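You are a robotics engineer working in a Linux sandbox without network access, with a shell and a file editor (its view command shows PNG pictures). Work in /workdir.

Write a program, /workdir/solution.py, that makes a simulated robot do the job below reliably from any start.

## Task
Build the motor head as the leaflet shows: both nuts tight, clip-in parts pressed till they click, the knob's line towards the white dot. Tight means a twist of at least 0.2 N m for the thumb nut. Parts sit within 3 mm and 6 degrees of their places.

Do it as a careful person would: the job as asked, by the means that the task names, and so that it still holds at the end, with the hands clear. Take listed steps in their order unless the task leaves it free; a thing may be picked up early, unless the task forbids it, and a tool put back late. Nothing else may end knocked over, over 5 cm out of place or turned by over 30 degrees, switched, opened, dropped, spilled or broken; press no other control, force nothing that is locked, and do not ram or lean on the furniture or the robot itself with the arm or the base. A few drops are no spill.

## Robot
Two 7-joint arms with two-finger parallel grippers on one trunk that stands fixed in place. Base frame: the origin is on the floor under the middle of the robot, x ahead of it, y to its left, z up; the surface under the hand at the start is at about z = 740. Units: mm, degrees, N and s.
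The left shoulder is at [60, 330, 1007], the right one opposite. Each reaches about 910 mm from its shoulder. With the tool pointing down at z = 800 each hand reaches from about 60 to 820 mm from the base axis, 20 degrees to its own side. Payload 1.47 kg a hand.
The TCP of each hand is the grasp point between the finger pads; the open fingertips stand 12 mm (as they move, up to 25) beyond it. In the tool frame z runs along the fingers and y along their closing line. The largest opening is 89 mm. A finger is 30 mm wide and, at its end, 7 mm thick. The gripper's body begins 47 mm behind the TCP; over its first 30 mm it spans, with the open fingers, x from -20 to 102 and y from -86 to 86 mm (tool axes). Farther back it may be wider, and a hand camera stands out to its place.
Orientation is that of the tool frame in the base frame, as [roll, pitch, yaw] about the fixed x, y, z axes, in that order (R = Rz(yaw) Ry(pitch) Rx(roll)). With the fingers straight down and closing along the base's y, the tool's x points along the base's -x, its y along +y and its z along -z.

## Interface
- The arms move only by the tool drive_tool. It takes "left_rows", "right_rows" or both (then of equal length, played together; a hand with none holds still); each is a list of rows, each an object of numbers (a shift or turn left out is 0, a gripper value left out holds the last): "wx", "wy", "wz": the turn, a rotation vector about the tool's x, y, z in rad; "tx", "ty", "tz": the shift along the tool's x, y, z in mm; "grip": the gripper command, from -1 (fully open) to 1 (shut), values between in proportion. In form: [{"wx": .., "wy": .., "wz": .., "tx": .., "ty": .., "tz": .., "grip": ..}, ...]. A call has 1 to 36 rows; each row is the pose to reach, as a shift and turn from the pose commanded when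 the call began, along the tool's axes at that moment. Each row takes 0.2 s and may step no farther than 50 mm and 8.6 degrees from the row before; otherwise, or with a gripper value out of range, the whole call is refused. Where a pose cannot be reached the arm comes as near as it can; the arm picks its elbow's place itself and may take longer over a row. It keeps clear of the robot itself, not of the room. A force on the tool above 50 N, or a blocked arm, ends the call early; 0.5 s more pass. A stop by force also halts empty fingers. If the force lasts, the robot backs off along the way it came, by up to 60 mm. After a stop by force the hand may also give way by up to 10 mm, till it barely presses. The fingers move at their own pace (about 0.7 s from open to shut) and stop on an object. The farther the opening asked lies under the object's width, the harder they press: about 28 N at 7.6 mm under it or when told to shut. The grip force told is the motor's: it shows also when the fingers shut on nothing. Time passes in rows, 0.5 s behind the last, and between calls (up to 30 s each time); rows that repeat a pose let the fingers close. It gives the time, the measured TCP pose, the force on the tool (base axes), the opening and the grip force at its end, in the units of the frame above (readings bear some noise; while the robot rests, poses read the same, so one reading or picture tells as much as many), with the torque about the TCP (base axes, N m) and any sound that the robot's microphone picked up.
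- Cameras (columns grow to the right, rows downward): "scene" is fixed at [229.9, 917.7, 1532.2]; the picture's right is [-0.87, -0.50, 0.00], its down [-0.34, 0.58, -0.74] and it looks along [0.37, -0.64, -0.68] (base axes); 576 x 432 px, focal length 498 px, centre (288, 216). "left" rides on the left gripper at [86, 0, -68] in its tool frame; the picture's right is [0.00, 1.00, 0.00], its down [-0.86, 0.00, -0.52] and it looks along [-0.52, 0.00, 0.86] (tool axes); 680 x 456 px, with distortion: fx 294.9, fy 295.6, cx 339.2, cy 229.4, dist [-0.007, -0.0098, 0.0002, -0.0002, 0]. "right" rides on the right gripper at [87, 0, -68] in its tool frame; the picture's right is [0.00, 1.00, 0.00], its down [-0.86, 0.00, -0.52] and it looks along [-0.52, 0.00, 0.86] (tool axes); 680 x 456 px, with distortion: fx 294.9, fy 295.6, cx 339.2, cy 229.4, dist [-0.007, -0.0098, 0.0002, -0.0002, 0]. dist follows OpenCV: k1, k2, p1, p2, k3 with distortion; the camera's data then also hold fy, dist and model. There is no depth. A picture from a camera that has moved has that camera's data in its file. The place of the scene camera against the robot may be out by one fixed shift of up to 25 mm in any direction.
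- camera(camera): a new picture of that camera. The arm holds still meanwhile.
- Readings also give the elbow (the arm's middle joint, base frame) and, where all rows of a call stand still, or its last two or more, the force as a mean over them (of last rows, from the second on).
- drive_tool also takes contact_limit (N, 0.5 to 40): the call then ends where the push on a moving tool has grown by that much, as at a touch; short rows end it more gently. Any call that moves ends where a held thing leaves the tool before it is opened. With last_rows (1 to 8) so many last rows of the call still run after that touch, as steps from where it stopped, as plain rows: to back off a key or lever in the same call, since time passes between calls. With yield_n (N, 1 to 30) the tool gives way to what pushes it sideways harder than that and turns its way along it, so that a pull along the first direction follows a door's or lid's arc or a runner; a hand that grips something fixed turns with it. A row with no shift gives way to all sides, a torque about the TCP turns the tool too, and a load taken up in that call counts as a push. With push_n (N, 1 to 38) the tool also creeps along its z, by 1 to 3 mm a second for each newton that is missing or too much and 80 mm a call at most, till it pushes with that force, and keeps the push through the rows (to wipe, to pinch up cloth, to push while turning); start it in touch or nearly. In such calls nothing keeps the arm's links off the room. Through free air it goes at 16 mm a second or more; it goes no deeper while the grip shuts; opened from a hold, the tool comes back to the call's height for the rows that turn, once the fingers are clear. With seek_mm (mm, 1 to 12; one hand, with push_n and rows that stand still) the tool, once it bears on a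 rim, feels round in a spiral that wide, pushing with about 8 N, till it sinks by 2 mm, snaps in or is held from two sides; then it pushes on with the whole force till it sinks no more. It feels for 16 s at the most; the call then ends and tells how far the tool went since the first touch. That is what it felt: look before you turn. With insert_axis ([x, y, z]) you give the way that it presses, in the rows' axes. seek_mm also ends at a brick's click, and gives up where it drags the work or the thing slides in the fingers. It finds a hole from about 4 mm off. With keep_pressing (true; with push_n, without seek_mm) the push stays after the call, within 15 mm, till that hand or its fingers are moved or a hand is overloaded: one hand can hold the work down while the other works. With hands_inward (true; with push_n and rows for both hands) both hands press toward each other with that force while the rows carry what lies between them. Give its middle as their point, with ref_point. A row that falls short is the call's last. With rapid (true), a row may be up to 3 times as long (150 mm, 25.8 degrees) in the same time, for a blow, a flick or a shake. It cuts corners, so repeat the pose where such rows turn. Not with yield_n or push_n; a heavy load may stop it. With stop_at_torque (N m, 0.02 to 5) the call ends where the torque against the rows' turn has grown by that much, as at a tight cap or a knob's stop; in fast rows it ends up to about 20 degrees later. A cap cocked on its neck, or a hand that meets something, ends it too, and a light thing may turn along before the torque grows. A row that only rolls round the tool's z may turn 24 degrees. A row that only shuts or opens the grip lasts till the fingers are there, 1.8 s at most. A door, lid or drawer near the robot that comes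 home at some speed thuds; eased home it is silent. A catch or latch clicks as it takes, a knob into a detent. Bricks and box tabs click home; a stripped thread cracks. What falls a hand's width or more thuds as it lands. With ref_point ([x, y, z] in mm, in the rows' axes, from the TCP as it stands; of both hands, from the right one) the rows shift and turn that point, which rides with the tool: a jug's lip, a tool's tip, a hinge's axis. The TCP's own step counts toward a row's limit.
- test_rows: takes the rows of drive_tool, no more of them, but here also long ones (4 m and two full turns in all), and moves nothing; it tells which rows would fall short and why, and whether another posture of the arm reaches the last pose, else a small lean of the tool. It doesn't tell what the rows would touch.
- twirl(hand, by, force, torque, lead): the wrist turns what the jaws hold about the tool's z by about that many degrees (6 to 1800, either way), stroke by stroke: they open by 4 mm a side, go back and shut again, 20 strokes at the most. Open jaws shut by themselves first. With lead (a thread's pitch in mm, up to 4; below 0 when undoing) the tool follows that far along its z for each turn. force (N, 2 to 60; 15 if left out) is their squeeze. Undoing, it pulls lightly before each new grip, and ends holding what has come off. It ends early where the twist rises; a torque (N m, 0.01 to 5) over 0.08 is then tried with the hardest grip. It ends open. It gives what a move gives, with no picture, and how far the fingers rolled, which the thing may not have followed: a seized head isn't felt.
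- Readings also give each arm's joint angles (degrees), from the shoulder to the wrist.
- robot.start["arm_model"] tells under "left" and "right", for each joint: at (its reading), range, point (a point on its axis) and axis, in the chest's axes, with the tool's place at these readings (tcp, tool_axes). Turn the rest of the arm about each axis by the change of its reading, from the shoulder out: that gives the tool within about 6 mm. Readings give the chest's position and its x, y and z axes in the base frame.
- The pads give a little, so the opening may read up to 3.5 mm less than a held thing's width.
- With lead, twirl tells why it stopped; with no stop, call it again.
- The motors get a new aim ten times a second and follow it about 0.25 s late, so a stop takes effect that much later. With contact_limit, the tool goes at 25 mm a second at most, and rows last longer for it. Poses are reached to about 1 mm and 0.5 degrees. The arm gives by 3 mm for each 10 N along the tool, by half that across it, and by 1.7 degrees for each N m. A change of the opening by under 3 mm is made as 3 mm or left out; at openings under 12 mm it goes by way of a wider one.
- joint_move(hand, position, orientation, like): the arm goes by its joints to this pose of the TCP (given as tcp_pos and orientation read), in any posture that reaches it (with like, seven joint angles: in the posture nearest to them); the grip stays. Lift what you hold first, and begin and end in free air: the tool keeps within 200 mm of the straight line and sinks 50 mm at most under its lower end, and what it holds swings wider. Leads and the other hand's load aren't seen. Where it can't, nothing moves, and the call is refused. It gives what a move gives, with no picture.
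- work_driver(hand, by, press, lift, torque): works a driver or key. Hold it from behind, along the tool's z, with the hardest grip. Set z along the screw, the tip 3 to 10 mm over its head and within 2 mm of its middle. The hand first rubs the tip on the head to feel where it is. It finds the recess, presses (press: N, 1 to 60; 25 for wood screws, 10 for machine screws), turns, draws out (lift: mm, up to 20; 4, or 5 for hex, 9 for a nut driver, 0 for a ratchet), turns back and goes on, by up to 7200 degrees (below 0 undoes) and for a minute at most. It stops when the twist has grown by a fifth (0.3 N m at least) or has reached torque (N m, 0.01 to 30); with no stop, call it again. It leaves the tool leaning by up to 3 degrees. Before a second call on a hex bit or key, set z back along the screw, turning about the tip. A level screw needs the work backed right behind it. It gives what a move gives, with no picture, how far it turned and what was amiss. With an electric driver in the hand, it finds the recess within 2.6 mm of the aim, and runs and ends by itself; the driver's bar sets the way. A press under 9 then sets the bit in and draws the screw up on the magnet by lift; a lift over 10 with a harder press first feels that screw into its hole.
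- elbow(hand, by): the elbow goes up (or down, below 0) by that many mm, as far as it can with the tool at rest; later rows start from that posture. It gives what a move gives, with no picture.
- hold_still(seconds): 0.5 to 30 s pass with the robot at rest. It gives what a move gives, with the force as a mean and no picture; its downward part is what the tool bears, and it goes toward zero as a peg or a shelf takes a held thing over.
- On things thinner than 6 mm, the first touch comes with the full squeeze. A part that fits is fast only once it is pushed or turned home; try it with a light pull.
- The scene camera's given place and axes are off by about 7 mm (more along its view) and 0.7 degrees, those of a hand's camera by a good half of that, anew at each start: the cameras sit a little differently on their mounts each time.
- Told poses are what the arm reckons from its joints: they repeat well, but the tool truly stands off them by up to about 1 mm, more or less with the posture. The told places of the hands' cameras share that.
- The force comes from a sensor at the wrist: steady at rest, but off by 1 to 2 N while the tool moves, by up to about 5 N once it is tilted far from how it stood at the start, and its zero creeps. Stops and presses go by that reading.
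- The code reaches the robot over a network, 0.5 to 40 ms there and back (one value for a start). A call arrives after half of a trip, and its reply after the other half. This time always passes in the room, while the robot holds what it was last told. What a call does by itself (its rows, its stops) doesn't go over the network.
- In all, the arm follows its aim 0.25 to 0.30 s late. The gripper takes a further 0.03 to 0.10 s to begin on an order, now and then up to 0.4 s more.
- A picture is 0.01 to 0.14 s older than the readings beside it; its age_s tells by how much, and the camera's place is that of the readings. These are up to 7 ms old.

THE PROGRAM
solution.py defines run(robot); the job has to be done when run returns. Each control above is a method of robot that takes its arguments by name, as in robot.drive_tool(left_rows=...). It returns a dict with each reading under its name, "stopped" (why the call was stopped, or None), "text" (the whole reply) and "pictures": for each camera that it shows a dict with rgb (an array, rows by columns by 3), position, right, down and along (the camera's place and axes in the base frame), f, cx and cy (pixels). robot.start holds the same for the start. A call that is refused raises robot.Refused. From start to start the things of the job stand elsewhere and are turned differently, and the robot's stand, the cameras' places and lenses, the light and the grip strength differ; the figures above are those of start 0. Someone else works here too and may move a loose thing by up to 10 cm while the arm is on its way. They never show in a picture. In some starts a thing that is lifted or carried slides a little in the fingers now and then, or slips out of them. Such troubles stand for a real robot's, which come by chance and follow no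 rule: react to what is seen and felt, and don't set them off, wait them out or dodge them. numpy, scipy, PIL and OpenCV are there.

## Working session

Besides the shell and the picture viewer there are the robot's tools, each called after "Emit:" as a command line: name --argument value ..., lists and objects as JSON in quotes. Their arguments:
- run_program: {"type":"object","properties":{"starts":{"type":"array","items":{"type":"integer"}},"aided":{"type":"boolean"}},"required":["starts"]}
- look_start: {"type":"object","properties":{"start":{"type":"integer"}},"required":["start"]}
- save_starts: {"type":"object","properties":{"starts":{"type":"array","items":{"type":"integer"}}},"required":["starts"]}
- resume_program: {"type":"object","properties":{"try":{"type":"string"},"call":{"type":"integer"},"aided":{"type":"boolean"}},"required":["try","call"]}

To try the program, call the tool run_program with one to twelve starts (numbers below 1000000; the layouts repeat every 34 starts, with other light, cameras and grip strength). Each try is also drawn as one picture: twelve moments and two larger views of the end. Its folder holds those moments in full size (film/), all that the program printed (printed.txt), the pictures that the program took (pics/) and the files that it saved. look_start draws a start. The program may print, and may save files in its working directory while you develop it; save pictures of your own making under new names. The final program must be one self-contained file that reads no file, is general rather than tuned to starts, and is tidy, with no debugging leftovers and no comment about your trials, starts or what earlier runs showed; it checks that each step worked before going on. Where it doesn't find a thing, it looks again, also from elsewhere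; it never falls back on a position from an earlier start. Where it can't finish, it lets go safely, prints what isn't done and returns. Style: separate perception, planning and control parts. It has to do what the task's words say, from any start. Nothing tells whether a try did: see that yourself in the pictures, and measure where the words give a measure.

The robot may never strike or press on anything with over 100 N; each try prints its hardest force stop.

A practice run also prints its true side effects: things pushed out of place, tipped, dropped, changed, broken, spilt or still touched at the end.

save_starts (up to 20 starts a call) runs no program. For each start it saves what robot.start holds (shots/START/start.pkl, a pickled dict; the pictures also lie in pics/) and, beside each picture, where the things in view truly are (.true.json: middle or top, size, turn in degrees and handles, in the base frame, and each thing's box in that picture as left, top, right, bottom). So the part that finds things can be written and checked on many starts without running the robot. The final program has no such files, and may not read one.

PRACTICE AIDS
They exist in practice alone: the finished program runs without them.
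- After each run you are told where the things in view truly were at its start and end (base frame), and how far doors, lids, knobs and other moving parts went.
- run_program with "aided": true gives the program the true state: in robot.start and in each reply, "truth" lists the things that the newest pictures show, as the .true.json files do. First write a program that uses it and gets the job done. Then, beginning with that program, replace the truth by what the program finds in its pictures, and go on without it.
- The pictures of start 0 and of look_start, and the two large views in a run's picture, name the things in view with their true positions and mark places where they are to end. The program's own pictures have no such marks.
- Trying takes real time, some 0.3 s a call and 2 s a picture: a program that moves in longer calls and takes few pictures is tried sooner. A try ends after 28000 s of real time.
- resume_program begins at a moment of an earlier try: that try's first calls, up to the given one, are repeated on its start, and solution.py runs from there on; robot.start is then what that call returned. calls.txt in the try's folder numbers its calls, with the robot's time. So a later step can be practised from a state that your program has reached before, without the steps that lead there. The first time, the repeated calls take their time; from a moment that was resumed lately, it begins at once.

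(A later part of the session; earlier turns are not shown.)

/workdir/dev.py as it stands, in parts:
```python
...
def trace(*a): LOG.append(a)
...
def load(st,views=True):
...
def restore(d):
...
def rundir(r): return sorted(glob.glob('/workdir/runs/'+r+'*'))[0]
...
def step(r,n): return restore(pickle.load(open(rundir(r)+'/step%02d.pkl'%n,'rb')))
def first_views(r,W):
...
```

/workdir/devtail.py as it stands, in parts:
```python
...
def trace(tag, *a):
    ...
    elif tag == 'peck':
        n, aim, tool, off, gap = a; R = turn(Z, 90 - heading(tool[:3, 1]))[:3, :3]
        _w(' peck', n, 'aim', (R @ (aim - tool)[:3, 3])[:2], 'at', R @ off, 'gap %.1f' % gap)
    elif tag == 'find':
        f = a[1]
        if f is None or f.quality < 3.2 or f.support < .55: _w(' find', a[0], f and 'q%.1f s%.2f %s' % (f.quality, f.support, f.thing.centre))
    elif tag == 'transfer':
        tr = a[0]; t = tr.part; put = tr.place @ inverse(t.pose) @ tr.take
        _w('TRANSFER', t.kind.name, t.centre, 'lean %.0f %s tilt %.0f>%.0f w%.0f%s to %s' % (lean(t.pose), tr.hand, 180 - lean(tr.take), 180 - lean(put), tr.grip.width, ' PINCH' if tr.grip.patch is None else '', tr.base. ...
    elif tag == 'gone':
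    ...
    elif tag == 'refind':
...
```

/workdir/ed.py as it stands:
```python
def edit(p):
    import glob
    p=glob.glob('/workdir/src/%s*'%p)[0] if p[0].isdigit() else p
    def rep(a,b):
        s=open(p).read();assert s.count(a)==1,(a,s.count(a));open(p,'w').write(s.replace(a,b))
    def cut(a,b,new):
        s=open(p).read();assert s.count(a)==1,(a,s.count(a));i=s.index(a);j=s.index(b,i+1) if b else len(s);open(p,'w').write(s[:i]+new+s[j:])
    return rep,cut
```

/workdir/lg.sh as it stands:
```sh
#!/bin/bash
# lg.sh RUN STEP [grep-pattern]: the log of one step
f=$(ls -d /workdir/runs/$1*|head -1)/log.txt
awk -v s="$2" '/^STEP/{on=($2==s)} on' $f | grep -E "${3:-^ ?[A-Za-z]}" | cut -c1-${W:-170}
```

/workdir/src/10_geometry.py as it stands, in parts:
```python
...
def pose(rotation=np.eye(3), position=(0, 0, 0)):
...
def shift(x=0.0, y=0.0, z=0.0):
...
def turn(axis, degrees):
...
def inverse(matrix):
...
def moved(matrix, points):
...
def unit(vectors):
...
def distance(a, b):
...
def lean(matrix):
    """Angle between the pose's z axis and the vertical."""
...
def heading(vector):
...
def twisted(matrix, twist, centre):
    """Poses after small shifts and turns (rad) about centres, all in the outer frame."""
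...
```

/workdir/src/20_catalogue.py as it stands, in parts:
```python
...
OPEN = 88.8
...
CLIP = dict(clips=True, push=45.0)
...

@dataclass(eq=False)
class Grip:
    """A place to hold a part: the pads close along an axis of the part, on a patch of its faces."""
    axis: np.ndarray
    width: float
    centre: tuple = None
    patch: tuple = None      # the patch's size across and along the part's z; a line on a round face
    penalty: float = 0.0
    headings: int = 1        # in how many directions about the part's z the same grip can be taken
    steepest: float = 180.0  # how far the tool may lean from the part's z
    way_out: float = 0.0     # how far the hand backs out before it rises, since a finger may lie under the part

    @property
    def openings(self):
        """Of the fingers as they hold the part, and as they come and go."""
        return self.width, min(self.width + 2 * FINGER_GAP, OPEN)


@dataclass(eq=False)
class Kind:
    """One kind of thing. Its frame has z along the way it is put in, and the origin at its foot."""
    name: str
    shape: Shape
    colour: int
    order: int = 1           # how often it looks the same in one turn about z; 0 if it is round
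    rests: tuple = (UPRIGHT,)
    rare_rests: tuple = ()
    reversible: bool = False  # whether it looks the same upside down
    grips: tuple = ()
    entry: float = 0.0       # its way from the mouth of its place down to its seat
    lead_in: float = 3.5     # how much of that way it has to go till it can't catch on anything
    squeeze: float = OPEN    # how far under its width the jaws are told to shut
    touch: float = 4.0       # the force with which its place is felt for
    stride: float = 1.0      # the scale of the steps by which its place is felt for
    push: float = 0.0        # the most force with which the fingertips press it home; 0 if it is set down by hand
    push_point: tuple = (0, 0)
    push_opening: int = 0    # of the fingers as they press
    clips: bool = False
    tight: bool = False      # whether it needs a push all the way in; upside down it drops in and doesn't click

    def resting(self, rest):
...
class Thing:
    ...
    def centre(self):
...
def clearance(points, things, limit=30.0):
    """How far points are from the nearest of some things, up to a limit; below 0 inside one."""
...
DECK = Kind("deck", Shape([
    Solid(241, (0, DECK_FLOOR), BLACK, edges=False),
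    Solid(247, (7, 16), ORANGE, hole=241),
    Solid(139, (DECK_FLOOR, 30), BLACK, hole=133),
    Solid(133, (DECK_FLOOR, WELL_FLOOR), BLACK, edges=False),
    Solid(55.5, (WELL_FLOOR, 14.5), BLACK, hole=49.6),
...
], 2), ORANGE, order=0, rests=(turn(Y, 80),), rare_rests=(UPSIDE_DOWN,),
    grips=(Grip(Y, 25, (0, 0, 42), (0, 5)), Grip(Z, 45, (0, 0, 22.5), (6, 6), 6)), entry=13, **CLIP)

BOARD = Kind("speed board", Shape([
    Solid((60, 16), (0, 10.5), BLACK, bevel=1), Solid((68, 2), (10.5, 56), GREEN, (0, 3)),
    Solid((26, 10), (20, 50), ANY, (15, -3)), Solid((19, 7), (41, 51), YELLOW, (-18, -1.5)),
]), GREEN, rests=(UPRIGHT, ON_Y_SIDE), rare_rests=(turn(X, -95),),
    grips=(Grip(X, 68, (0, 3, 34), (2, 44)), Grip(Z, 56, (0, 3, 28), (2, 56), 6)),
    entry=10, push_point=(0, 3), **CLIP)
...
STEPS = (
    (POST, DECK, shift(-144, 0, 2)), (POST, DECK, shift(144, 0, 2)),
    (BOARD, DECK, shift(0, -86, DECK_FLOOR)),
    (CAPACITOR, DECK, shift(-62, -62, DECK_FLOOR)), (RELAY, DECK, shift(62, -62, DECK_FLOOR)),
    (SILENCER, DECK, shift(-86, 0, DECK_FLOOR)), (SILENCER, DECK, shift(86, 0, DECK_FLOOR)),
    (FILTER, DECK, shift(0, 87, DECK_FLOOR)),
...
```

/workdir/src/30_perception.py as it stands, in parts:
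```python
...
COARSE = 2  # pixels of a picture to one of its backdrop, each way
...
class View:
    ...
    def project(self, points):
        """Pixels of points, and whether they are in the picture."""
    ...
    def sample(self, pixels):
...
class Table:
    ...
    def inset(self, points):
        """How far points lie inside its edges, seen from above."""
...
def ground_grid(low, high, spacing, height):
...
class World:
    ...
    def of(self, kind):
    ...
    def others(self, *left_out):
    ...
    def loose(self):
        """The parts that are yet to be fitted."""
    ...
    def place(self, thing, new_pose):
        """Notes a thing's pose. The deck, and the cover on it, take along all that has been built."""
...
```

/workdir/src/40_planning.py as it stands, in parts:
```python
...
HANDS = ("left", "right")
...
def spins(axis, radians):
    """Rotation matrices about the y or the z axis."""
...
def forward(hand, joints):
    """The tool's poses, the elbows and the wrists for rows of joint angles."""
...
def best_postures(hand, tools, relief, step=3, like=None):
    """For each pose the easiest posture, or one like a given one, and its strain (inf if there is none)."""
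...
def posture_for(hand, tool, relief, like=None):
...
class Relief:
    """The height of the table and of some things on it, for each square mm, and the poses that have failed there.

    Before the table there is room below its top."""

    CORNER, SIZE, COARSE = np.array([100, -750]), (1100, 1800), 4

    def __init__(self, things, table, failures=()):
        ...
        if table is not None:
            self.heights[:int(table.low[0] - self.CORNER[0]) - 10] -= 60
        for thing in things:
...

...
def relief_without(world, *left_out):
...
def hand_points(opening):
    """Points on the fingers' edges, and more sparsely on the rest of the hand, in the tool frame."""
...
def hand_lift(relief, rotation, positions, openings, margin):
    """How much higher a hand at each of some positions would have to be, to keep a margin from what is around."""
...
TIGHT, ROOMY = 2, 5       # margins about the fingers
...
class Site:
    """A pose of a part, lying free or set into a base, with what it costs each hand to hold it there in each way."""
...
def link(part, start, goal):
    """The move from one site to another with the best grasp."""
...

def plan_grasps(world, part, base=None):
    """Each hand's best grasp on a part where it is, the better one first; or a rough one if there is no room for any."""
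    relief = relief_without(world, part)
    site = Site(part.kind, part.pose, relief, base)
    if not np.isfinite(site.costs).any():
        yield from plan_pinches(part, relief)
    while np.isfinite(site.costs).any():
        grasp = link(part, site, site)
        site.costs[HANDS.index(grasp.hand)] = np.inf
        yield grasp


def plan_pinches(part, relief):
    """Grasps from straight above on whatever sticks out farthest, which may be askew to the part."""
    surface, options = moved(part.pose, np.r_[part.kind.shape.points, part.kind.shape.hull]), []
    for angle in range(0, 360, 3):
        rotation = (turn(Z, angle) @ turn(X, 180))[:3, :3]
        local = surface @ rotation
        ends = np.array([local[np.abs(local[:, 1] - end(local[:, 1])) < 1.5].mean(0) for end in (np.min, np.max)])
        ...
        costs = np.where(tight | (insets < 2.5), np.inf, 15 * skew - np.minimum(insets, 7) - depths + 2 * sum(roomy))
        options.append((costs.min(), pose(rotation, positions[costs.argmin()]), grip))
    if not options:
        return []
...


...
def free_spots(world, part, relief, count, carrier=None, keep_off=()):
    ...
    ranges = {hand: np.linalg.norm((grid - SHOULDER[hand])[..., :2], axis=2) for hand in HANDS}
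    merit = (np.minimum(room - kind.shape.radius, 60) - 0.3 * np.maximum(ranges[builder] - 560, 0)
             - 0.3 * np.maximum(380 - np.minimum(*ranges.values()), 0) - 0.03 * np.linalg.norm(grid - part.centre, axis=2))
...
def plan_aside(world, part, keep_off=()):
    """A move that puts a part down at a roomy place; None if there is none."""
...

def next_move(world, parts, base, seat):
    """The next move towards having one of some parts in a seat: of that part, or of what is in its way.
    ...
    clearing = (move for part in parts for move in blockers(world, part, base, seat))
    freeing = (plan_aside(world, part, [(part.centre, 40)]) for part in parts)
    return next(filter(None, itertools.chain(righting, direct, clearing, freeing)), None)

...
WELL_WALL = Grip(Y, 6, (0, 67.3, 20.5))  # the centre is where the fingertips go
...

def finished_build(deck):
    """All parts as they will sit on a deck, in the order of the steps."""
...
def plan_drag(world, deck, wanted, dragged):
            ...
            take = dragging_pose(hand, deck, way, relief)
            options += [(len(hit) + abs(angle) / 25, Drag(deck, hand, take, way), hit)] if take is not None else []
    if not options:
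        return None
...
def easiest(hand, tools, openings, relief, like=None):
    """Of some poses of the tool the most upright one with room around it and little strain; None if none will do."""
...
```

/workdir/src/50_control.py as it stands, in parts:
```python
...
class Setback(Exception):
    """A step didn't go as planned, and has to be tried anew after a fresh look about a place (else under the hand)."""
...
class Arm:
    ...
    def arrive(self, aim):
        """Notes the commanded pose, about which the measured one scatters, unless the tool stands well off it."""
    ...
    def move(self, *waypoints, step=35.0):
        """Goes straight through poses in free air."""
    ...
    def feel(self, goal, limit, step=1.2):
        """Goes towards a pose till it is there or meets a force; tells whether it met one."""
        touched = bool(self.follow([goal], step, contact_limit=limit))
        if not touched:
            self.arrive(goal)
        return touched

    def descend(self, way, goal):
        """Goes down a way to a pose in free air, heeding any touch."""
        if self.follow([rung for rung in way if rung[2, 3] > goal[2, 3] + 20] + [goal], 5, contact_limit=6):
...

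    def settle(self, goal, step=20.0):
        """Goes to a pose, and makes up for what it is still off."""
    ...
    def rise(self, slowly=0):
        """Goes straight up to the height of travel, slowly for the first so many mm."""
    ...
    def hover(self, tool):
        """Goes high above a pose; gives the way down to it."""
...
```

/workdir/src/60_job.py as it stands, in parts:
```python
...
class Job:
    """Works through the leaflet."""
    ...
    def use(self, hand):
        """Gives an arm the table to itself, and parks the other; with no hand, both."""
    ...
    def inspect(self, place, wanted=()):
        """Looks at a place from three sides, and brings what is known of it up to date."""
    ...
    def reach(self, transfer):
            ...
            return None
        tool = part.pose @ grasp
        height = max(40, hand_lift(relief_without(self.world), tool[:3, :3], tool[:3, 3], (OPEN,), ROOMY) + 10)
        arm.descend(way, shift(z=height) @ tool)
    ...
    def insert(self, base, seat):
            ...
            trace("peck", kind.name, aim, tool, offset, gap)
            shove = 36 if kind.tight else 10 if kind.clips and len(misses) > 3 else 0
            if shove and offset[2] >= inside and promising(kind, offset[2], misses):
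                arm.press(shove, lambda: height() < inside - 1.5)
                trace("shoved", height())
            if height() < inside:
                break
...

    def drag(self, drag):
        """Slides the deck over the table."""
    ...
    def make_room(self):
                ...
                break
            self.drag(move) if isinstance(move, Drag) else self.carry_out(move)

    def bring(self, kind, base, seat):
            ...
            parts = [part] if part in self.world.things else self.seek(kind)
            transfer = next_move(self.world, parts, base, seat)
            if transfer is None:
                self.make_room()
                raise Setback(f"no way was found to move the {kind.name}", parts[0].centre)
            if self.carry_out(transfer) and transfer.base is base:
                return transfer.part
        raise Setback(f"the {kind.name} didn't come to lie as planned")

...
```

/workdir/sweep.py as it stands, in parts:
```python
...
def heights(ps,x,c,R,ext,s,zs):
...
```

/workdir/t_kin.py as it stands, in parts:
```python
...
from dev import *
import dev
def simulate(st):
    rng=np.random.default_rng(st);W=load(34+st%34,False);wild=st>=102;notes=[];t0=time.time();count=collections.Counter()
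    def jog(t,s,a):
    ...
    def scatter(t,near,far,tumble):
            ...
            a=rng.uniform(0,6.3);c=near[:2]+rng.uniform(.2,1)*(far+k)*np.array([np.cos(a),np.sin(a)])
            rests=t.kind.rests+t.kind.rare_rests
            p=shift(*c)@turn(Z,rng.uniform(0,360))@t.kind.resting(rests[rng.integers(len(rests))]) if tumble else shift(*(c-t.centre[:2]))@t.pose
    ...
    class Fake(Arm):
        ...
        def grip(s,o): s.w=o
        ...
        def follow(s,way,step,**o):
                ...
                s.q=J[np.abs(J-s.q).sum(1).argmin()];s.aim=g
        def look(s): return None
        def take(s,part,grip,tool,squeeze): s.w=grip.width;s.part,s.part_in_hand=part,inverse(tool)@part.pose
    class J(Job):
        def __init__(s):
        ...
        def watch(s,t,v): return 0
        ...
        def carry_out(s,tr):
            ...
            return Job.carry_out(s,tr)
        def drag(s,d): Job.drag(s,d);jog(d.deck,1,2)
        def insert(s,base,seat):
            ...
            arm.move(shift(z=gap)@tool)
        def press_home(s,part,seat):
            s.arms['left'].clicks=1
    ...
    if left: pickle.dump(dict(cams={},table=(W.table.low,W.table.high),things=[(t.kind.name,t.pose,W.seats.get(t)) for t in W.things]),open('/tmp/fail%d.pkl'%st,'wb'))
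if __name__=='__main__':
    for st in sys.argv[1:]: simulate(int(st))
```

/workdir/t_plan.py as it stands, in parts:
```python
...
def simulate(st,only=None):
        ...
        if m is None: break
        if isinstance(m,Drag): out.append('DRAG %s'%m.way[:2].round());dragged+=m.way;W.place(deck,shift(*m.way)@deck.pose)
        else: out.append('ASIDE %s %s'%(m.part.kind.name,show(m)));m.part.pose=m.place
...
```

View /workdir/runs/031_start43/film.png

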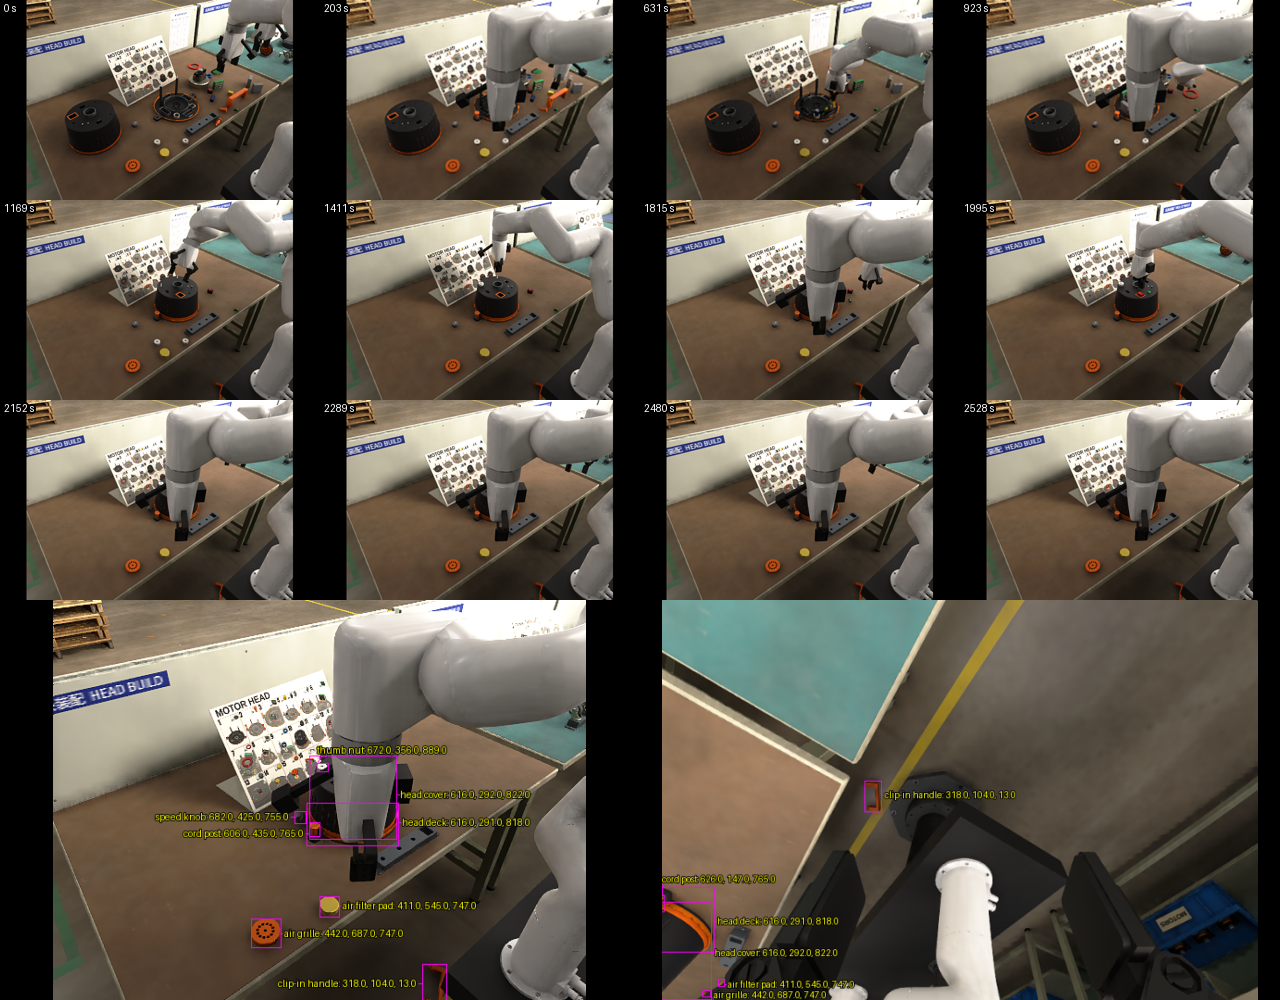

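```bash
cd /workdir && pkill -f t_kin.py; cat /tmp/k?.txt | tail -4; cat > t_show.py <<'E'
from dev import *
def state(a):
    if a.isdigit(): return restore(pickle.load(open('/tmp/fail%s.pkl'%a,'rb')))
    f=sorted(glob.glob(rundir(a)+'/c*.pkl'))[-1];return restore(pickle.load(open(f,'rb'))['world'])
if __name__=='__main__':
  ims=[]
  for a in sys.argv[1:]:
    W=state(a);kind=STEPS[len(W.seats)][0]
    for p in [t for t in W.loose() if t.kind is kind]:
        h=relief_without(W,p).heights;g=Relief([p],W.table).heights
        im=cv2.cvtColor(np.clip(60+np.sign(h-740)*np.sqrt(np.abs(h-740))*16,0,255).astype(np.uint8),cv2.COLOR_GRAY2BGR);im[g>741]=(0,0,255);im[g>741,1]=np.clip((g[g>741]-740)*7,0,255)
        c=(p.centre[:2]-Relief.CORNER).astype(int);im=cv2.resize(im[c[0]-80:c[0]+80,c[1]-80:c[1]+80][::-1,::-1],None,fx=2,fy=2)
        cv2.putText(im,'%s %s'%(a,kind.name),(3,14),0,.5,(0,255,255));ims.append(im)
        print(a,kind.name,p.centre,'lean %.0f'%lean(p.pose),'grasps',[(g.hand,g.grip.width,round(180-lean(g.take))) for g in plan_grasps(W,p)])
  ims+=[ims[0]*0]*(-len(ims)%4)
  cv2.imwrite('v/a.png',np.vstack([np.hstack(ims[k:k+4]) for k in range(0,len(ims),4)]))
E
./py t_show.py $(ls /tmp/fail*.pkl | grep -o '[0-9]*') 031_start43 031_start49
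```

```text
117 ok 90s moves 24 swings 128 {} 
119 ok 171s moves 31 swings 177 {} 
121 LEFT 19 497s moves 4 swings 66 {} 1:no way was found to move cord post x12
123 LEFT 19 353s moves 3 swings 53 {} 1:(dropped) x1; 1:no way was found to move cord post x11
102 cord post [539.52 387.98 762.5 ] lean 180 grasps []
104 rocker [523.03 317.95 752.5 ] lean 180 grasps []
108 thumb nut [726.58 106.09 749.  ] lean 180 grasps []
109 cord post [627.38 490.74 762.5 ] lean 180 grasps []
111 speed board [ 677.01 -233.14  746.44] lean 95 grasps []
112 thumb nut [717.63 211.79 749.  ] lean 180 grasps []
113 cord post [713.8  379.01 762.5 ] lean 180 grasps []
114 thumb nut [707.51  76.5  749.  ] lean 180 grasps []
116 cord post [695.15 398.18 762.5 ] lean 180 grasps []
121 cord post [491.13 326.83 762.5 ] lean 180 grasps []
123 cord post [476.77 661.33 762.5 ] lean 180 grasps []
031_start43 knob [681.23 424.17 754.5 ] lean 90 grasps []
031_start49 speed board [396.71 -85.96 746.44] lean 95 grasps []
```

View /workdir/v/a.png

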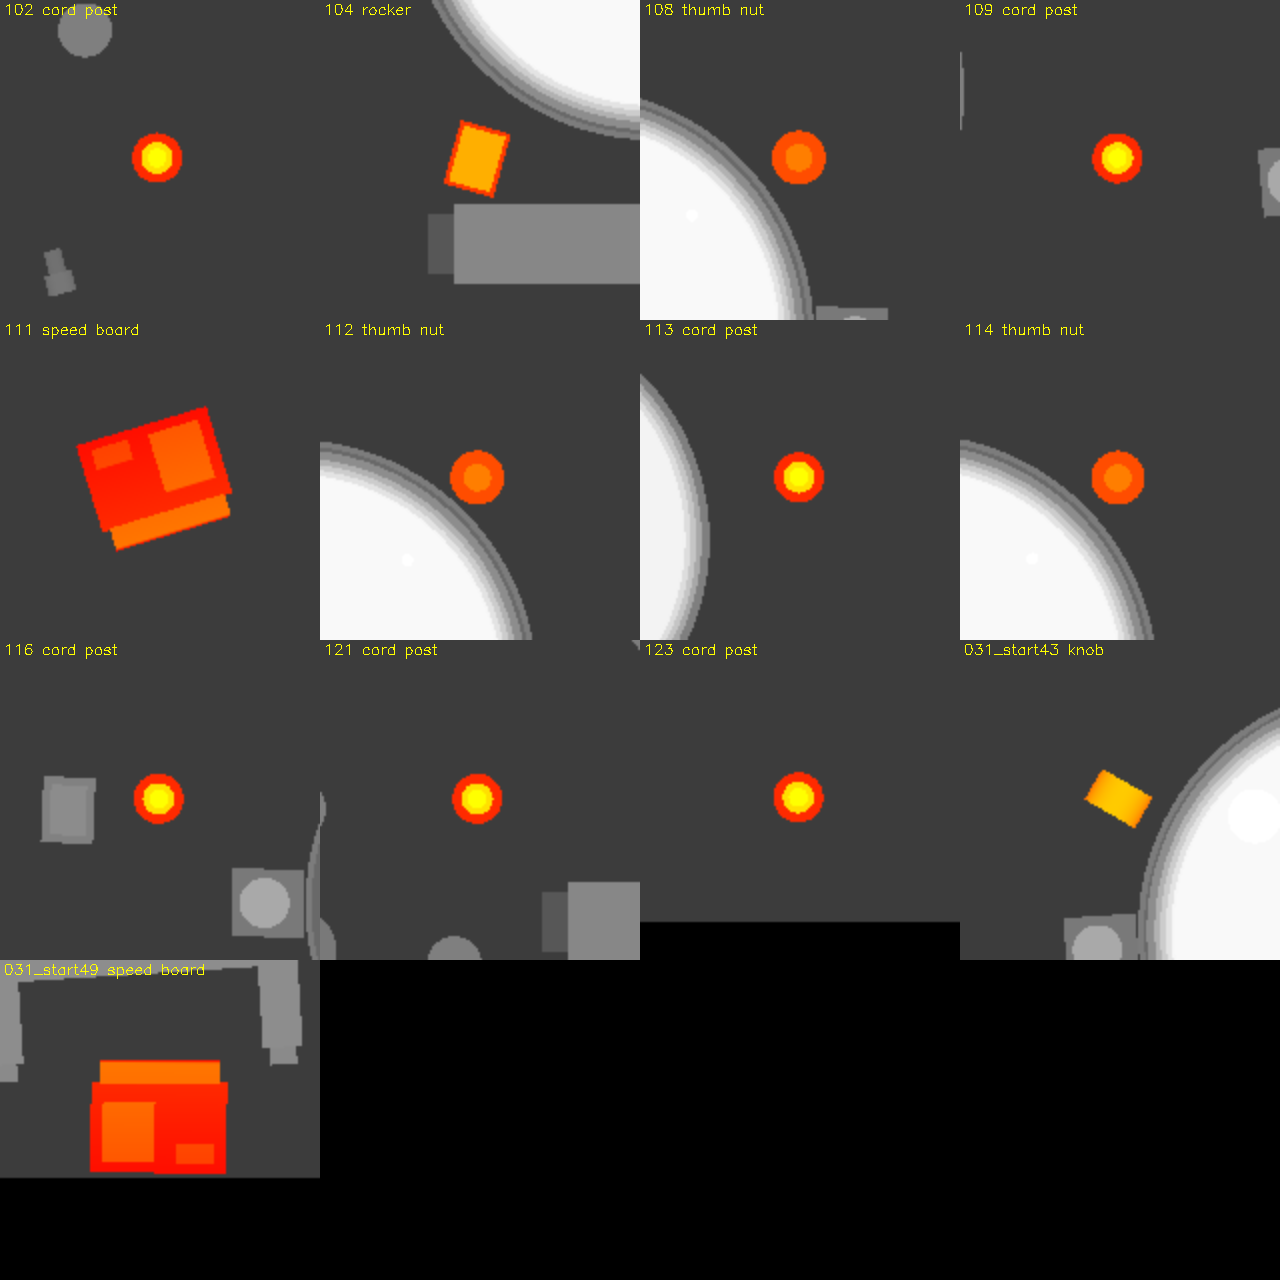

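```bash
cd /workdir && grep -h -B4 -E "SETBACK.*(slipped|shifted)" runs/02[6-9]*/log.txt runs/03*/log.txt | grep -E "left the tool|SETBACK|STOP" | cut -c1-150 | sed 's/F\[[^]]*\]//' | head -50; W=150 ./lg.sh 031_start49 2 'TRANS|plan|SETB|set down' | head
```

```text
  #292 592s l drive 30r tx=70.32 ty=0.10 tz=118.75 contact_limit=6 p[542.1  98.2 893.8]  w0.0 STOP heard: thud | stopped in row 15 (l
SETBACK the relay slipped out of the fingers call 292
  #497 1023s l drive 9r tx=42.23 ty=0.21 tz=-156.83  p[ 537.7 -215.   935.5]  w49.6 STOP stopped in row 6 (left hand): the held thing le
SETBACK the silencer slipped out of the fingers call 497
  #120 284s r joint dq180 p[426.   86.4 975.1]  w0.0 STOP heard: thud, thud | stopped (right hand): the held thing left the tool; the
SETBACK the cord post slipped out of the fingers call 120
  #783 1813s r drive 9r tx=0.14 ty=0.39 tz=-162.98  p[487.8  33.8 848.8]  w0.0 STOP stopped in row 4 (right hand): the held thing lef
SETBACK the pilot lens slipped out of the fingers call 784
  #907 2022s l joint dq68 p[633.3 431.2 955.4]  w0.0 STOP heard: thud | stopped (left hand): the held thing left the tool; the comman
SETBACK the knob slipped out of the fingers call 908
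  #999 2256s l drive 14r tz=14.76 contact_limit=4.0 p[636.6 144.2 921.4]  w35.9 STOP stopped in row 14 (left hand): the held thing le
SETBACK the air filter pad slipped out of the fingers call 1000
 plan speed board 26.32
TRANSFER speed board [ 524.38 -275.84  748.  ] lean 90 right tilt 15>75 w68 to table [435. -85. 740.]
 set down 15.83
SETBACK no way was found to move the speed board call 173
SETBACK no way was found to move the speed board call 181
SETBACK no way was found to move the speed board call 189
SETBACK no way was found to move the speed board call 197
SETBACK no way was found to move the speed board call 205
SETBACK no way was found to move the speed board call 213
SETBACK no way was found to move the speed board call 221
```

```bash
cd /workdir && W=170 ./lg.sh 031_start49 2 '.' | sed -n 3,32p; ./py - <<'E'
from dev import *
W=step('031_start49',2)
for t in W.things:
    if np.linalg.norm(t.centre[:2]-(435,-85))<200: print(t.kind.name,t.centre.round(),'lean %.0f head %.0f'%(lean(t.pose),heading(t.pose[:3,0])))
print(W.table)
tr=next_move(W,W.of(BOARD),W.of(DECK)[0],STEPS[2][2]);g=inverse(tr.part.pose)@tr.take;print(g,tr.place@g)
E
W=150 ./lg.sh 031_start67 2 'TRANS|peck|SETB|HELD|hold|shov' | awk 'NR<14||NR>28'; W=200 ./lg.sh 031_start60 7 'TRANS|peck|SETB|HELD|hold|felt' | awk 'NR<14||NR>26'; grep -E "over 50|force" runs/031_start60/log.txt | cut -c1-220
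```

```text
TRANSFER speed board [ 524.38 -275.84  748.  ] lean 90 right tilt 15>75 w68 to table [435. -85. 740.]
  #140 272s l joint dq1 p[619.3 261.5 987.5] F[-0.1 -0.5  0.4] w0.0  
  #141 274s l joint dq2 p[ 271.  620. 1080.] F[ 0.1 -0.2  0.2] w0.0  
  #142 278s r joint dq3 p[ 522.8 -276.1  936.2] F[ 0.2 -0.1  0.2] w88.8  
  #143 camera
 track speed board q5.6 s0.88 d[0.81 0.37 0.  ] r[-0.   -0.   -0.03] i034_speed_board
  #144 285s r drive 29r tx=33.04 ty=-0.02 tz=126.76 contact_limit=6 p[ 523.7 -275.7  805.4] F[ 0.2 -0.2 -0.2] w88.8  
  #145 camera
 track speed board q5.1 s0.68 d[-0.09  0.56  0.  ] r[-0.   -0.   -0.19] i035_speed_board
  #146 287s r drive 2r grip=-0.76  p[ 523.8 -275.8  805.5] F[ 0.4 -0.2 -0.2] w78.0  
  #147 288s r drive 2r tx=-0.16 ty=0.55 tz=0.04  p[ 523.8 -275.8  805.5] F[ 0.2  0.  -0.2] w78.0  
  #148 290s r drive 9r tx=9.32 tz=34.77 contact_limit=5 p[ 523.5 -275.2  769.1] F[ 0.4 -0.1  0. ] w78.0  
  #149 292s r drive 5r tx=1.04 tz=3.86 contact_limit=5 p[ 523.5 -275.1  765.6] F[ 0.3  0.  -0.1] w78.0  
  #150 293s r drive 2r grip=1.00  p[ 523.5 -275.2  765.8] F[ 0.4  0.  -0.2] w68.0  
  #151 294s r drive 5r tx=-5.18 tz=-19.32  p[ 523.2 -275.4  785.6] F[ 0.4  0.1 -0.5] w68.0  
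  #152 297s r drive 9r tx=-41.43 ty=0.38 tz=-155.81  p[ 523.1 -275.   947.1] F[ 0.6  0.2 -0.4] w68.0  
  #153 299s r joint dq3 p[ 529.7  -81.  1034.9] F[ 0.3 -0.2 -0.7] w68.0  
  #154 300s r joint dq9 p[ 508.1   -2.2 1006.6] F[ 0.   0.1 -0.3] w68.0  
  #155 302s r joint dq12 p[488.4  15.3 973.9] F[ 0.2  0.  -0.3] w68.0  
  #156 304s r joint dq3 p[416.7 -84.8 960.2] F[ 0.5  0.2 -0.6] w68.0  
  #157 313s r drive 36r tx=-161.11 tz=43.17 contact_limit=6 p[417.1 -84.8 793.7] F[ 0.4  0.2 -0.3] w68.0  
  #158 315s r drive 8r tx=-18.35 tz=4.92 contact_limit=3 p[416.8 -85.2 785.5] F[ 0.4  0.1 -0.3] w68.0  
  #159 316s r drive 25r tx=-26.87 ty=-0.20 tz=7.61 contact_limit=3 p[416.8 -85.2 785.4] F[ 0.3 -0.1 -0.3] w68.0  
  #160 317s r drive 15r tx=-15.18 ty=-0.20 tz=4.48 contact_limit=7 p[416.7 -85.2 785.4] F[ 0.4  0.2 -0.2] w68.0  
 set down 15.83
  #161 318s r drive 2r grip=-0.76  p[416.7 -85.2 785.5] F[ 0.3  0.3 -0.1] w78.0  
  #162 320s r drive 6r tx=24.15 tz=-6.47  p[416.8 -85.1 810.2] F[ 0.3 -0.2 -0.2] w78.0  
  #163 322s r drive 9r tx=144.95 ty=-0.10 tz=-38.73  p[417.  -84.5 960.2] F[ 0.5 -0.2  0.1] w78.0  
  #164 324s r drive 2r grip=-1.00  p[417.  -84.5 960.1] F[0.2 0.  0.1] w88.8  
  #165 326s r joint dq0 p[440.6 -21.3 959.4] F[ 0.5  0.2 -0.3] w88.8  
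handle [450. -77. 753.] lean 90 head 93
exhaust filter [ 421. -269.  770.] lean 0 head 16
silencer [ 547. -138.  773.] lean 0 head 6
thumb nut [553. -42. 749.] lean 0 head 25
rocker [430. 103. 758.] lean 0 head -90
pilot lens [494. -58. 747.] lean 90 head 74
Table(low=array([ 377., -496.]), high=array([1132.,  854.]))
[[ 0.   -1.   -0.    0.  ]
 [-0.26  0.   -0.97 17.58]
 [ 0.97 -0.   -0.26 29.62]
 [ 0.    0.    0.    1.  ]] [[  0.26  -0.     0.97 417.42]
 [  0.    -1.    -0.   -85.  ]
 [  0.97  -0.    -0.26 769.62]
 [  0.     0.     0.     1.  ]]
TRANSFER speed board [ 576.43 -173.85  768.  ] lean 0 right tilt 15>15 w68 to deck
 hold speed board change 0.14 s0.56 q3.9 dw0.0
 HELD speed board true-model in tool [-0.8 -0.3 -0.4] tilt 1/0 yaw -86.0/-88.3
 hold speed board change 0.38 s0.56 q3.9 dw0.0
 HELD speed board true-model in tool [ 0.2 -0.1  0.1] tilt 1/0 yaw -86.0/-88.3
 peck speed board aim [0. 0.] at [-0.61 -0.04  8.4 ] gap 0.0
 peck speed board aim [ 1.25 -0.04] at [ 1.08 -0.29  9.9 ] gap 0.0
 peck speed board aim [-0.71  1.27] at [-0.69  0.67  8.5 ] gap 0.0
 peck speed board aim [-1.04 -1.22] at [-0.74 -0.83  8.9 ] gap 0.0
 peck speed board aim [0.56 1.73] at [-0.07  1.25  9.2 ] gap 0.0
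 peck speed board aim [-2.    0.06] at [-2.52 -0.27 10.  ] gap 0.0
 peck speed board aim [ 0.44 -1.77] at [-0.35 -1.04  8.9 ] gap 0.0
 peck speed board aim [1.79 1.19] at [1.82 1.09 9.9 ] gap 0.0
 shoved 8.4
 peck speed board aim [ 2.22 -0.82] at [ 1.14 -1.49  9.6 ] gap 0.0
 peck speed board aim [ 0.17 -2.51] at [-0.31 -3.15  9.8 ] gap 0.0
 peck speed board aim [ 0.48 -0.52] at [-0.92 -0.33  8.4 ] gap 0.0
 shoved 8.4
SETBACK the speed board didn't go into its place call 219
TRANSFER speed board [ 484.88 -176.11  768.  ] lean 0 right tilt 0>0 w68 to deck
 hold speed board change 0.27 s0.66 q2.5 dw0.0
 HELD speed board true-model in tool [ 0.4  0.1 -0.4] tilt 0/0 yaw -89.0/-88.2
 hold speed board change 0.41 s0.64 q1.9 dw0.0
 HELD speed board true-model in tool [ 0.8 -0.6  0.4] tilt 0/0 yaw -89.0/-88.2
 peck speed board aim [0. 0.] at [ 0.82 -0.05  1.7 ] gap 0.0
TRANSFER exhaust filter [ 541.44 -101.02  770.  ] lean 0 left tilt 0>0 w20 to deck
 hold exhaust filter change 0.60 s0.72 q4.8 dw0.0
 HELD exhaust filter true-model in tool [-0.7  0.5  2.6] tilt 2/0 yaw -90.0/-89.8
 hold exhaust filter change 0.66 s0.80 q4.8 dw0.0
 HELD exhaust filter true-model in tool [0.1 0.3 2.6] tilt 2/0 yaw -90.0/-89.8
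 peck exhaust filter aim [0. 0.] at [-0.08  0.69 21.3 ] gap 0.0
 peck exhaust filter aim [ 0.25 -1.  ] at [ 0.22 -1.61 22.4 ] gap 0.0
 peck exhaust filter aim [-1.5   0.25] at [-1.28  1.19 20.5 ] gap 0.0
 peck exhaust filter aim [-0.    1.75] at [ 1.22  1.3  16.7 ] gap 0.0
 peck exhaust filter aim [1.5 0.5] at [ 1.52  1.2  20.5 ] gap 0.0
 peck exhaust filter aim [-0.5  2. ] at [ 0.12  1.59 17.4 ] gap 0.0
 peck exhaust filter aim [0.75 2.5 ] at [ 0.62  2.2  17.6 ] gap 0.0
 peck exhaust filter aim [-0.75  2.5 ] at [ 0.12  1.99 17.4 ] gap 0.0
 peck exhaust filter aim [ 0.26 -3.5 ] at [-1.87 -3.21 17.4 ] gap 0.0
SETBACK the exhaust filter didn't go into its place call 513
TRANSFER exhaust filter [565.45 555.96 770.  ] lean 0 left tilt 0>0 w20 to deck
 hold exhaust filter change 0.20 s0.85 q5.8 dw0.0
 HELD exhaust filter true-model in tool [ 0.9 -0.4 -1.5] tilt 1/0 yaw -90.0/-90.4
 hold exhaust filter change 0.44 s0.84 q6.1 dw0.0
 HELD exhaust filter true-model in tool [-0.3  0.1 -0.8] tilt 1/0 yaw -90.0/-90.3
 peck exhaust filter aim [0. 0.] at [-0.03 -0.46 16.5 ] gap 0.0
 peck exhaust filter aim [-0.01  1.25] at [ 0.07  1.44 17.5 ] gap 0.0
 peck exhaust filter aim [ 1.25 -0.74] at [ 1.28 -1.25 16.1 ] gap 0.0
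 peck exhaust filter aim [-0.74 -1.5 ] at [-0.22 -1.46 13.9 ] gap 0.0
 felt exhaust filter 8.98 False
 felt exhaust filter 0.48 False
  #226 494s l drive 8r tx=1.66 ty=3.10 tz=6.30  p[573.8 369.5 818.3] F[-0.2  0.  -0.2] w0.0 STOP heard: snap | stopped in row 8 (left hand): the force on the tool passed its limit at 50 N (the readings are from after the
  #366 766s l drive 6r tx=-1.80 ty=1.50 tz=5.50  p[575.4 244.  801.6] F[-0.3  0.1 -0.3] w0.0 STOP heard: snap | stopped in row 3 (left hand): the force on the tool passed its limit at 50 N (the readings are from after th
```

```bash
cd /workdir && ./py - <<'E'
from dev import *
W=step('031_start49',2)
V=first_views('031_start49',W)
ims=[]
for z in (740,):
  for v in (V[0],V[6],V[7],V[12]):
    g=ground_grid((-100,-600),(500,600),2,z);px,seen=v.project(g)
    im=(v.sample(px)*seen[...,None]).astype(np.uint8)[::-1,::-1,::-1].copy()
    for x in (100,200,300): cv2.line(im,(0,(500-x)//2),(600,(500-x)//2),(0,255,255),1)
    ims.append(im)
cv2.imwrite('v/a.png',np.vstack([np.hstack(ims[:2]),np.hstack(ims[2:])]))
tool=pose(np.array([[.259,0,.966],[0,-1,0],[.966,0,-.259]]),(417,-85,785.4))
rel=relief_without(W);q=posture_for('right',tool,rel);print(q,forward('right',q)[1:])
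E
grep -E "^ *(15[6-9]|160)\b" runs/031_start49/calls.txt | cut -c1-300; ls runs/031_start49/film
```

```text
[ 93.91  59.53 -21.31 143.89  69.19 -62.45  27.  ] (array([  60.13,  -52.  , 1113.4 ]), array([ 161.06, -119.51,  783.9 ]))
156 303.9 s joint_move
157 312.8 s drive_tool
158 314.6 s drive_tool
159 315.8 s drive_tool
160 317.0 s drive_tool
00_0s.png
01_22s.png
02_90s.png
03_112s.png
04_132s.png
05_180s.png
06_219s.png
07_300s.png
08_387s.png
09_498s.png
10_661s.png
11_665s.png
```

View /workdir/v/a.png

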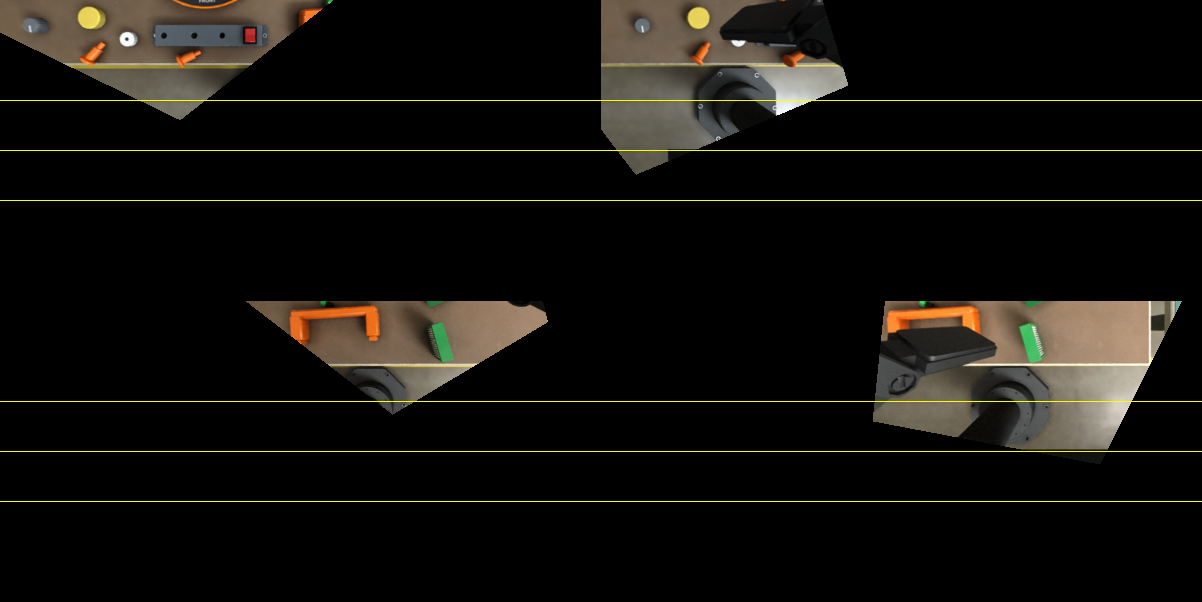

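```bash
cd /workdir && ./py - <<'E'
from ed import edit
rep,cut=edit('20')
rep('''Grip(Z, 45, (0, 0, 22.5), (6, 6), 6)), entry=13, **CLIP)''','''Grip(Z, 45, (0, 0, 22.5), (6, 6), 6), Grip(Y, 15.7, (0, 0, 22), (0, 16), 12)),
    entry=13, **CLIP)''')
rep('''Grip(Z, 56, (0, 3, 28), (2, 56), 6)),''','''Grip(Z, 56, (0, 3, 28), (2, 56), 6), Grip(X, 60, (0, -3, 5.2), (9, 9), 12)),''')
rep,cut=edit('40')
rep('''    Before the table there is room below its top."""''','''    Between the table and the robot's stand, which is as high, there is room below."""''')
rep('''    CORNER, SIZE, COARSE = np.array([100, -750]), (1100, 1800), 4
''','''    CORNER, SIZE, COARSE, STAND_FRONT = np.array([100, -750]), (1100, 1800), 4, 205
''')
rep('self.heights[:int(table.low[0]','self.heights[self.STAND_FRONT - self.CORNER[0]:int(table.low[0]')
cut('def plan_grasps(','        local = surface @ rotation','''def plan_grasps(world, part, base=None):
    """Each hand's best grasp on a part where it is, the better one first; then rough ones."""
    relief = relief_without(world, part)
    site = Site(part.kind, part.pose, relief, base)
    while np.isfinite(site.costs).any():
        grasp = link(part, site, site)
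        site.costs[HANDS.index(grasp.hand)] = np.inf
        yield grasp
    yield from plan_pinches(part, relief) if base is None else ()


def plan_pinches(part, relief):
    """Each hand's best grasp on whatever sticks out farthest to the sides, which may be askew to the part."""
    surface, options = moved(part.pose, np.r_[part.kind.shape.points, part.kind.shape.hull]), []
    for angle, tilt in itertools.product(range(0, 360, 3), (0, 20, -20, 40, -40)):
        rotation = (turn(Z, angle) @ turn(X, 180) @ turn(Y, tilt))[:3, :3]
''')
rep('options.append((costs.min(), pose(','options.append((costs.min() + (tilt / 30) ** 2, pose(')
rep('''    merit = (np.minimum(room - kind.shape.radius, 60) - 0.3''','''    merit = (np.interp(room - kind.shape.radius, (-88, 12, 60), (-300, 12, 60)) - 0.3''')
cut('''@dataclass(eq=False)
class Drag:''','def finished_build(','')
rep('''def next_move(''','''@dataclass(eq=False)
class Slide:
    """A shift of a thing over what it lies on, by fingers that come down with some opening and then shut."""
    thing: Thing
    hand: str
    take: np.ndarray
    way: np.ndarray
    opening: int
    force: float  # the most that it may take


def nudging_poses(surface, way, relief):
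    """Poses in which the shut fingertips stand just behind a part's surface, with room to push it along a way."""
    tips, ahead = hand_points(0)[0], unit(way)
    steps = np.linspace(0, 1, 12)[:, None] * way
    for roll, (tilt, bearing) in itertools.product(range(0, 360, 90), [(0, 0), *itertools.product((20, 40), range(0, 360, 30))]):
        tool = turn(turn(Z, bearing)[:3, 0], tilt) @ turn(Z, heading(way) + roll) @ turn(X, 180)
        ends = moved(tool, tips)
        ends = ends[ends[:, 2] < ends[:, 2].min() + np.ptp(surface[:, 2])]
        place = surface.mean(0) - ends.mean(0)
        place += ((surface @ ahead).min() - ((ends + place) @ ahead).max() - 3) * ahead
        tool[:3, 3] = *place[:2], surface[:, 2].min() + 3 - ends[:, 2].min()
        if hand_lift(relief, tool[:3, :3], tool[:3, 3] + steps, (0,), TIGHT).max() < 0:
            yield tool


def plan_nudge(world, part):
    """A push with the shut fingers that slides a part to where there is more room; None if there is none."""
    surface, relief = moved(part.pose, part.kind.shape.points), relief_without(world, part)
    ways = 45 * spins("z", np.radians(np.arange(0, 360, 15.0)))[..., 0]
    swept = surface[::3] + np.linspace(0, 1, 6)[:, None, None, None] * ways[:, None]
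    beside = [thing for thing in world.others(part) if moved(thing.pose, thing.kind.shape.hull)[:, 2].max() > part.centre[2]]
    rooms = clearance(swept, beside, 60).min(2)
    for k in np.argsort(-rooms[-1]):
        if rooms[:, k].min() > min(rooms[0, k], 0) - 1 and world.table.inset(swept[-1, k]).min() > 40:
            tools = list(nudging_poses(surface, ways[k], relief))
            for hand in HANDS if tools else ():
                reaching = np.isfinite(best_postures(hand, shift(*ways[k]) @ np.array(tools), relief)[1])
                take = easiest(hand, np.array(tools)[reaching], (0,), relief)
                if take is not None:
                    return Slide(part, hand, take, ways[k], 0, 5)
    return None


def next_move(''')
rep('''    freeing = (plan_aside(world, part, [(part.centre, 40)]) for part in parts)
''','''    freeing = (plan_aside(world, part, [(part.centre, 40)]) or plan_nudge(world, part) for part in parts)
''')
rep('''            options += [(len(hit) + abs(angle) / 25, Drag(deck, hand, take, way), hit)] if take is not None else []
''','''            if take is not None:
                options.append((len(hit) + abs(angle) / 25, Slide(deck, hand, take, way, WELL_WALL.openings[1], 28), hit))
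''')
rep,cut=edit('50')
rep('''        if not touched:
            self.arrive(goal)
        return touched
''','''        if not touched:
            self.arrive(goal)
            if distance(self.tool, goal) > 4 + 0.6 * limit:
                raise Setback(f"the {self.hand} arm fell short")
        return touched
''')
rep('''    def settle(''','''    def wriggle(self):
        """Turns the held part a little to and fro while bearing down lightly, and eases off again."""
        twists = np.array([(0, 0, -3.5, 0, 0, np.radians(angle)) for angle in (0, 1.5, 3, 3, 0, -1.5, -3, -3, 0)])
        self.follow(twisted(self.aim, twists, self.part.centre), 1.2)
        self.follow([pose(self.aim[:3, :3], self.tool[:3, 3])], 3)

    def settle(''')
rep,cut=edit('60')
rep('''hand_lift(relief_without(self.world), tool[:3, :3], tool[:3, 3], (OPEN,), ROOMY) + 10)''','''hand_lift(relief_without(self.world), tool[:3, :3], tool[:3, 3], narrowing, ROOMY) + 10)''')
rep('''        tool = part.pose @ grasp
        height =''','''        tool, narrowing = part.pose @ grasp, np.linspace(transfer.grip.openings[1], OPEN, 6)
        height =''')
rep('''10 if kind.clips and len(misses) > 3 else 0''','''10 if kind.push >= 30 and len(misses) > 3 else 0''')
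rep('''                trace("shoved", height())
''','''                if height() >= inside and not kind.tight:
                    arm.wriggle()
                trace("shoved", height())
''')
cut('    def drag(self','    def press_home(','''    def slide(self, move):
        """Slides the deck or a part over what it lies on."""
        arm, thing = self.use(move.hand), move.thing
        grasp = inverse(thing.pose) @ move.take
        trace("slide", thing.kind.name, move.way)
        arm.grip(OPEN)
        way = arm.hover(move.take)
        if self.watch(thing, arm.look()) > 5:
            raise Setback(f"the {thing.kind.name} has been moved", thing.centre)
        arm.grip(move.opening)
        arm.descend(way, pose(move.take[:3, :3], moved(thing.pose, grasp[:3, 3])))
        arm.grip(0)
        start = arm.tool[:3, 3]
        arm.feel(shift(*move.way + 2 * unit(move.way)) @ arm.aim, move.force, step=3)
        arm.follow([arm.tool], 3)
        gone = (arm.tool[:3, 3] - start) * (1, 1, 0)
        self.dragged = self.dragged + gone * (thing.kind is DECK)
        self.world.place(thing, shift(*gone) @ thing.pose)
        arm.grip(move.opening)
        arm.rise(25)
        self.inspect(thing.centre)

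''')
rep('self.drag(move) if isinstance(move, Drag) else','self.slide(move) if isinstance(move, Slide) else')
rep('''            transfer = next_move(self.world, parts, base, seat)
            if transfer is None:''','''            move = next_move(self.world, parts, base, seat)
            if move is None:''')
rep('''            if self.carry_out(transfer) and transfer.base is base:
                return transfer.part
''','''            if isinstance(move, Slide):
                self.slide(move)
            elif self.carry_out(move) and move.base is base:
                return move.part
''')
rep,cut=edit('/workdir/t_kin.py')
rep('def drag(s,d): Job.drag(s,d);jog(d.deck,1,2)','def slide(s,d): Job.slide(s,d);jog(d.thing,1,2);count["slide "+d.thing.kind.name]+=6*(d.thing.kind is not DECK)')
rep("        def look(s): return None\n","        def look(s): return None\n        def arrive(s,a): s.aim=a\n")
rep("rests=t.kind.rests+t.kind.rare_rests","rests=t.kind.rests*2+t.kind.rare_rests")
rep("import dev\n","import dev\ndev.ATTEMPTS=6\n")
E
sed -i 's/isinstance(m,Drag)/isinstance(m,Slide)/' t_plan.py
cat > t_stuck.py <<'E'
from t_show import *
for a in sys.argv[1:]:
    W=state(a);kind,bk,seat=STEPS[len(W.seats)];b=W.of(bk)[0];s='';t=time.time()
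    for k in range(8):
        m=next_move(W,[t for t in W.loose() if t.kind is kind],b,seat)
        if m is None: s+=' FAIL';break
        if isinstance(m,Slide): s+=' NUDGE %s %s tilt%d'%(m.hand[0],m.way[:2].round(),180-lean(m.take));m.thing.pose=shift(*m.way*.93)@m.thing.pose;continue
        put=m.place@inverse(m.part.pose)@m.take
        s+=' %s%s(%d>%d w%d%s)'%(m.part.kind.name if m.part.kind is not kind else '',m.hand[0],180-lean(m.take)+.5,180-lean(put)+.5,m.grip.width,' PINCH' if m.grip.patch is None else '');m.part.pose=m.place
        if m.base is b: break
    else: s+=' LOOP'
    print(a,kind.name,s,'%.0fs'%(time.time()-t),flush=True)
E
(./py t_stuck.py 102 104 108 109 111 112 031_start43 & ./py t_stuck.py 113 114 116 121 123  031_start49; wait)
```

```text
Still running in the background as job /tmp/bash_jobs.1000/6f242325cd3d (pid 4445).
```

```bash
sleep 120; cat /tmp/bash_jobs.1000/6f242325cd3d/std*
```

```text
(no output)
```

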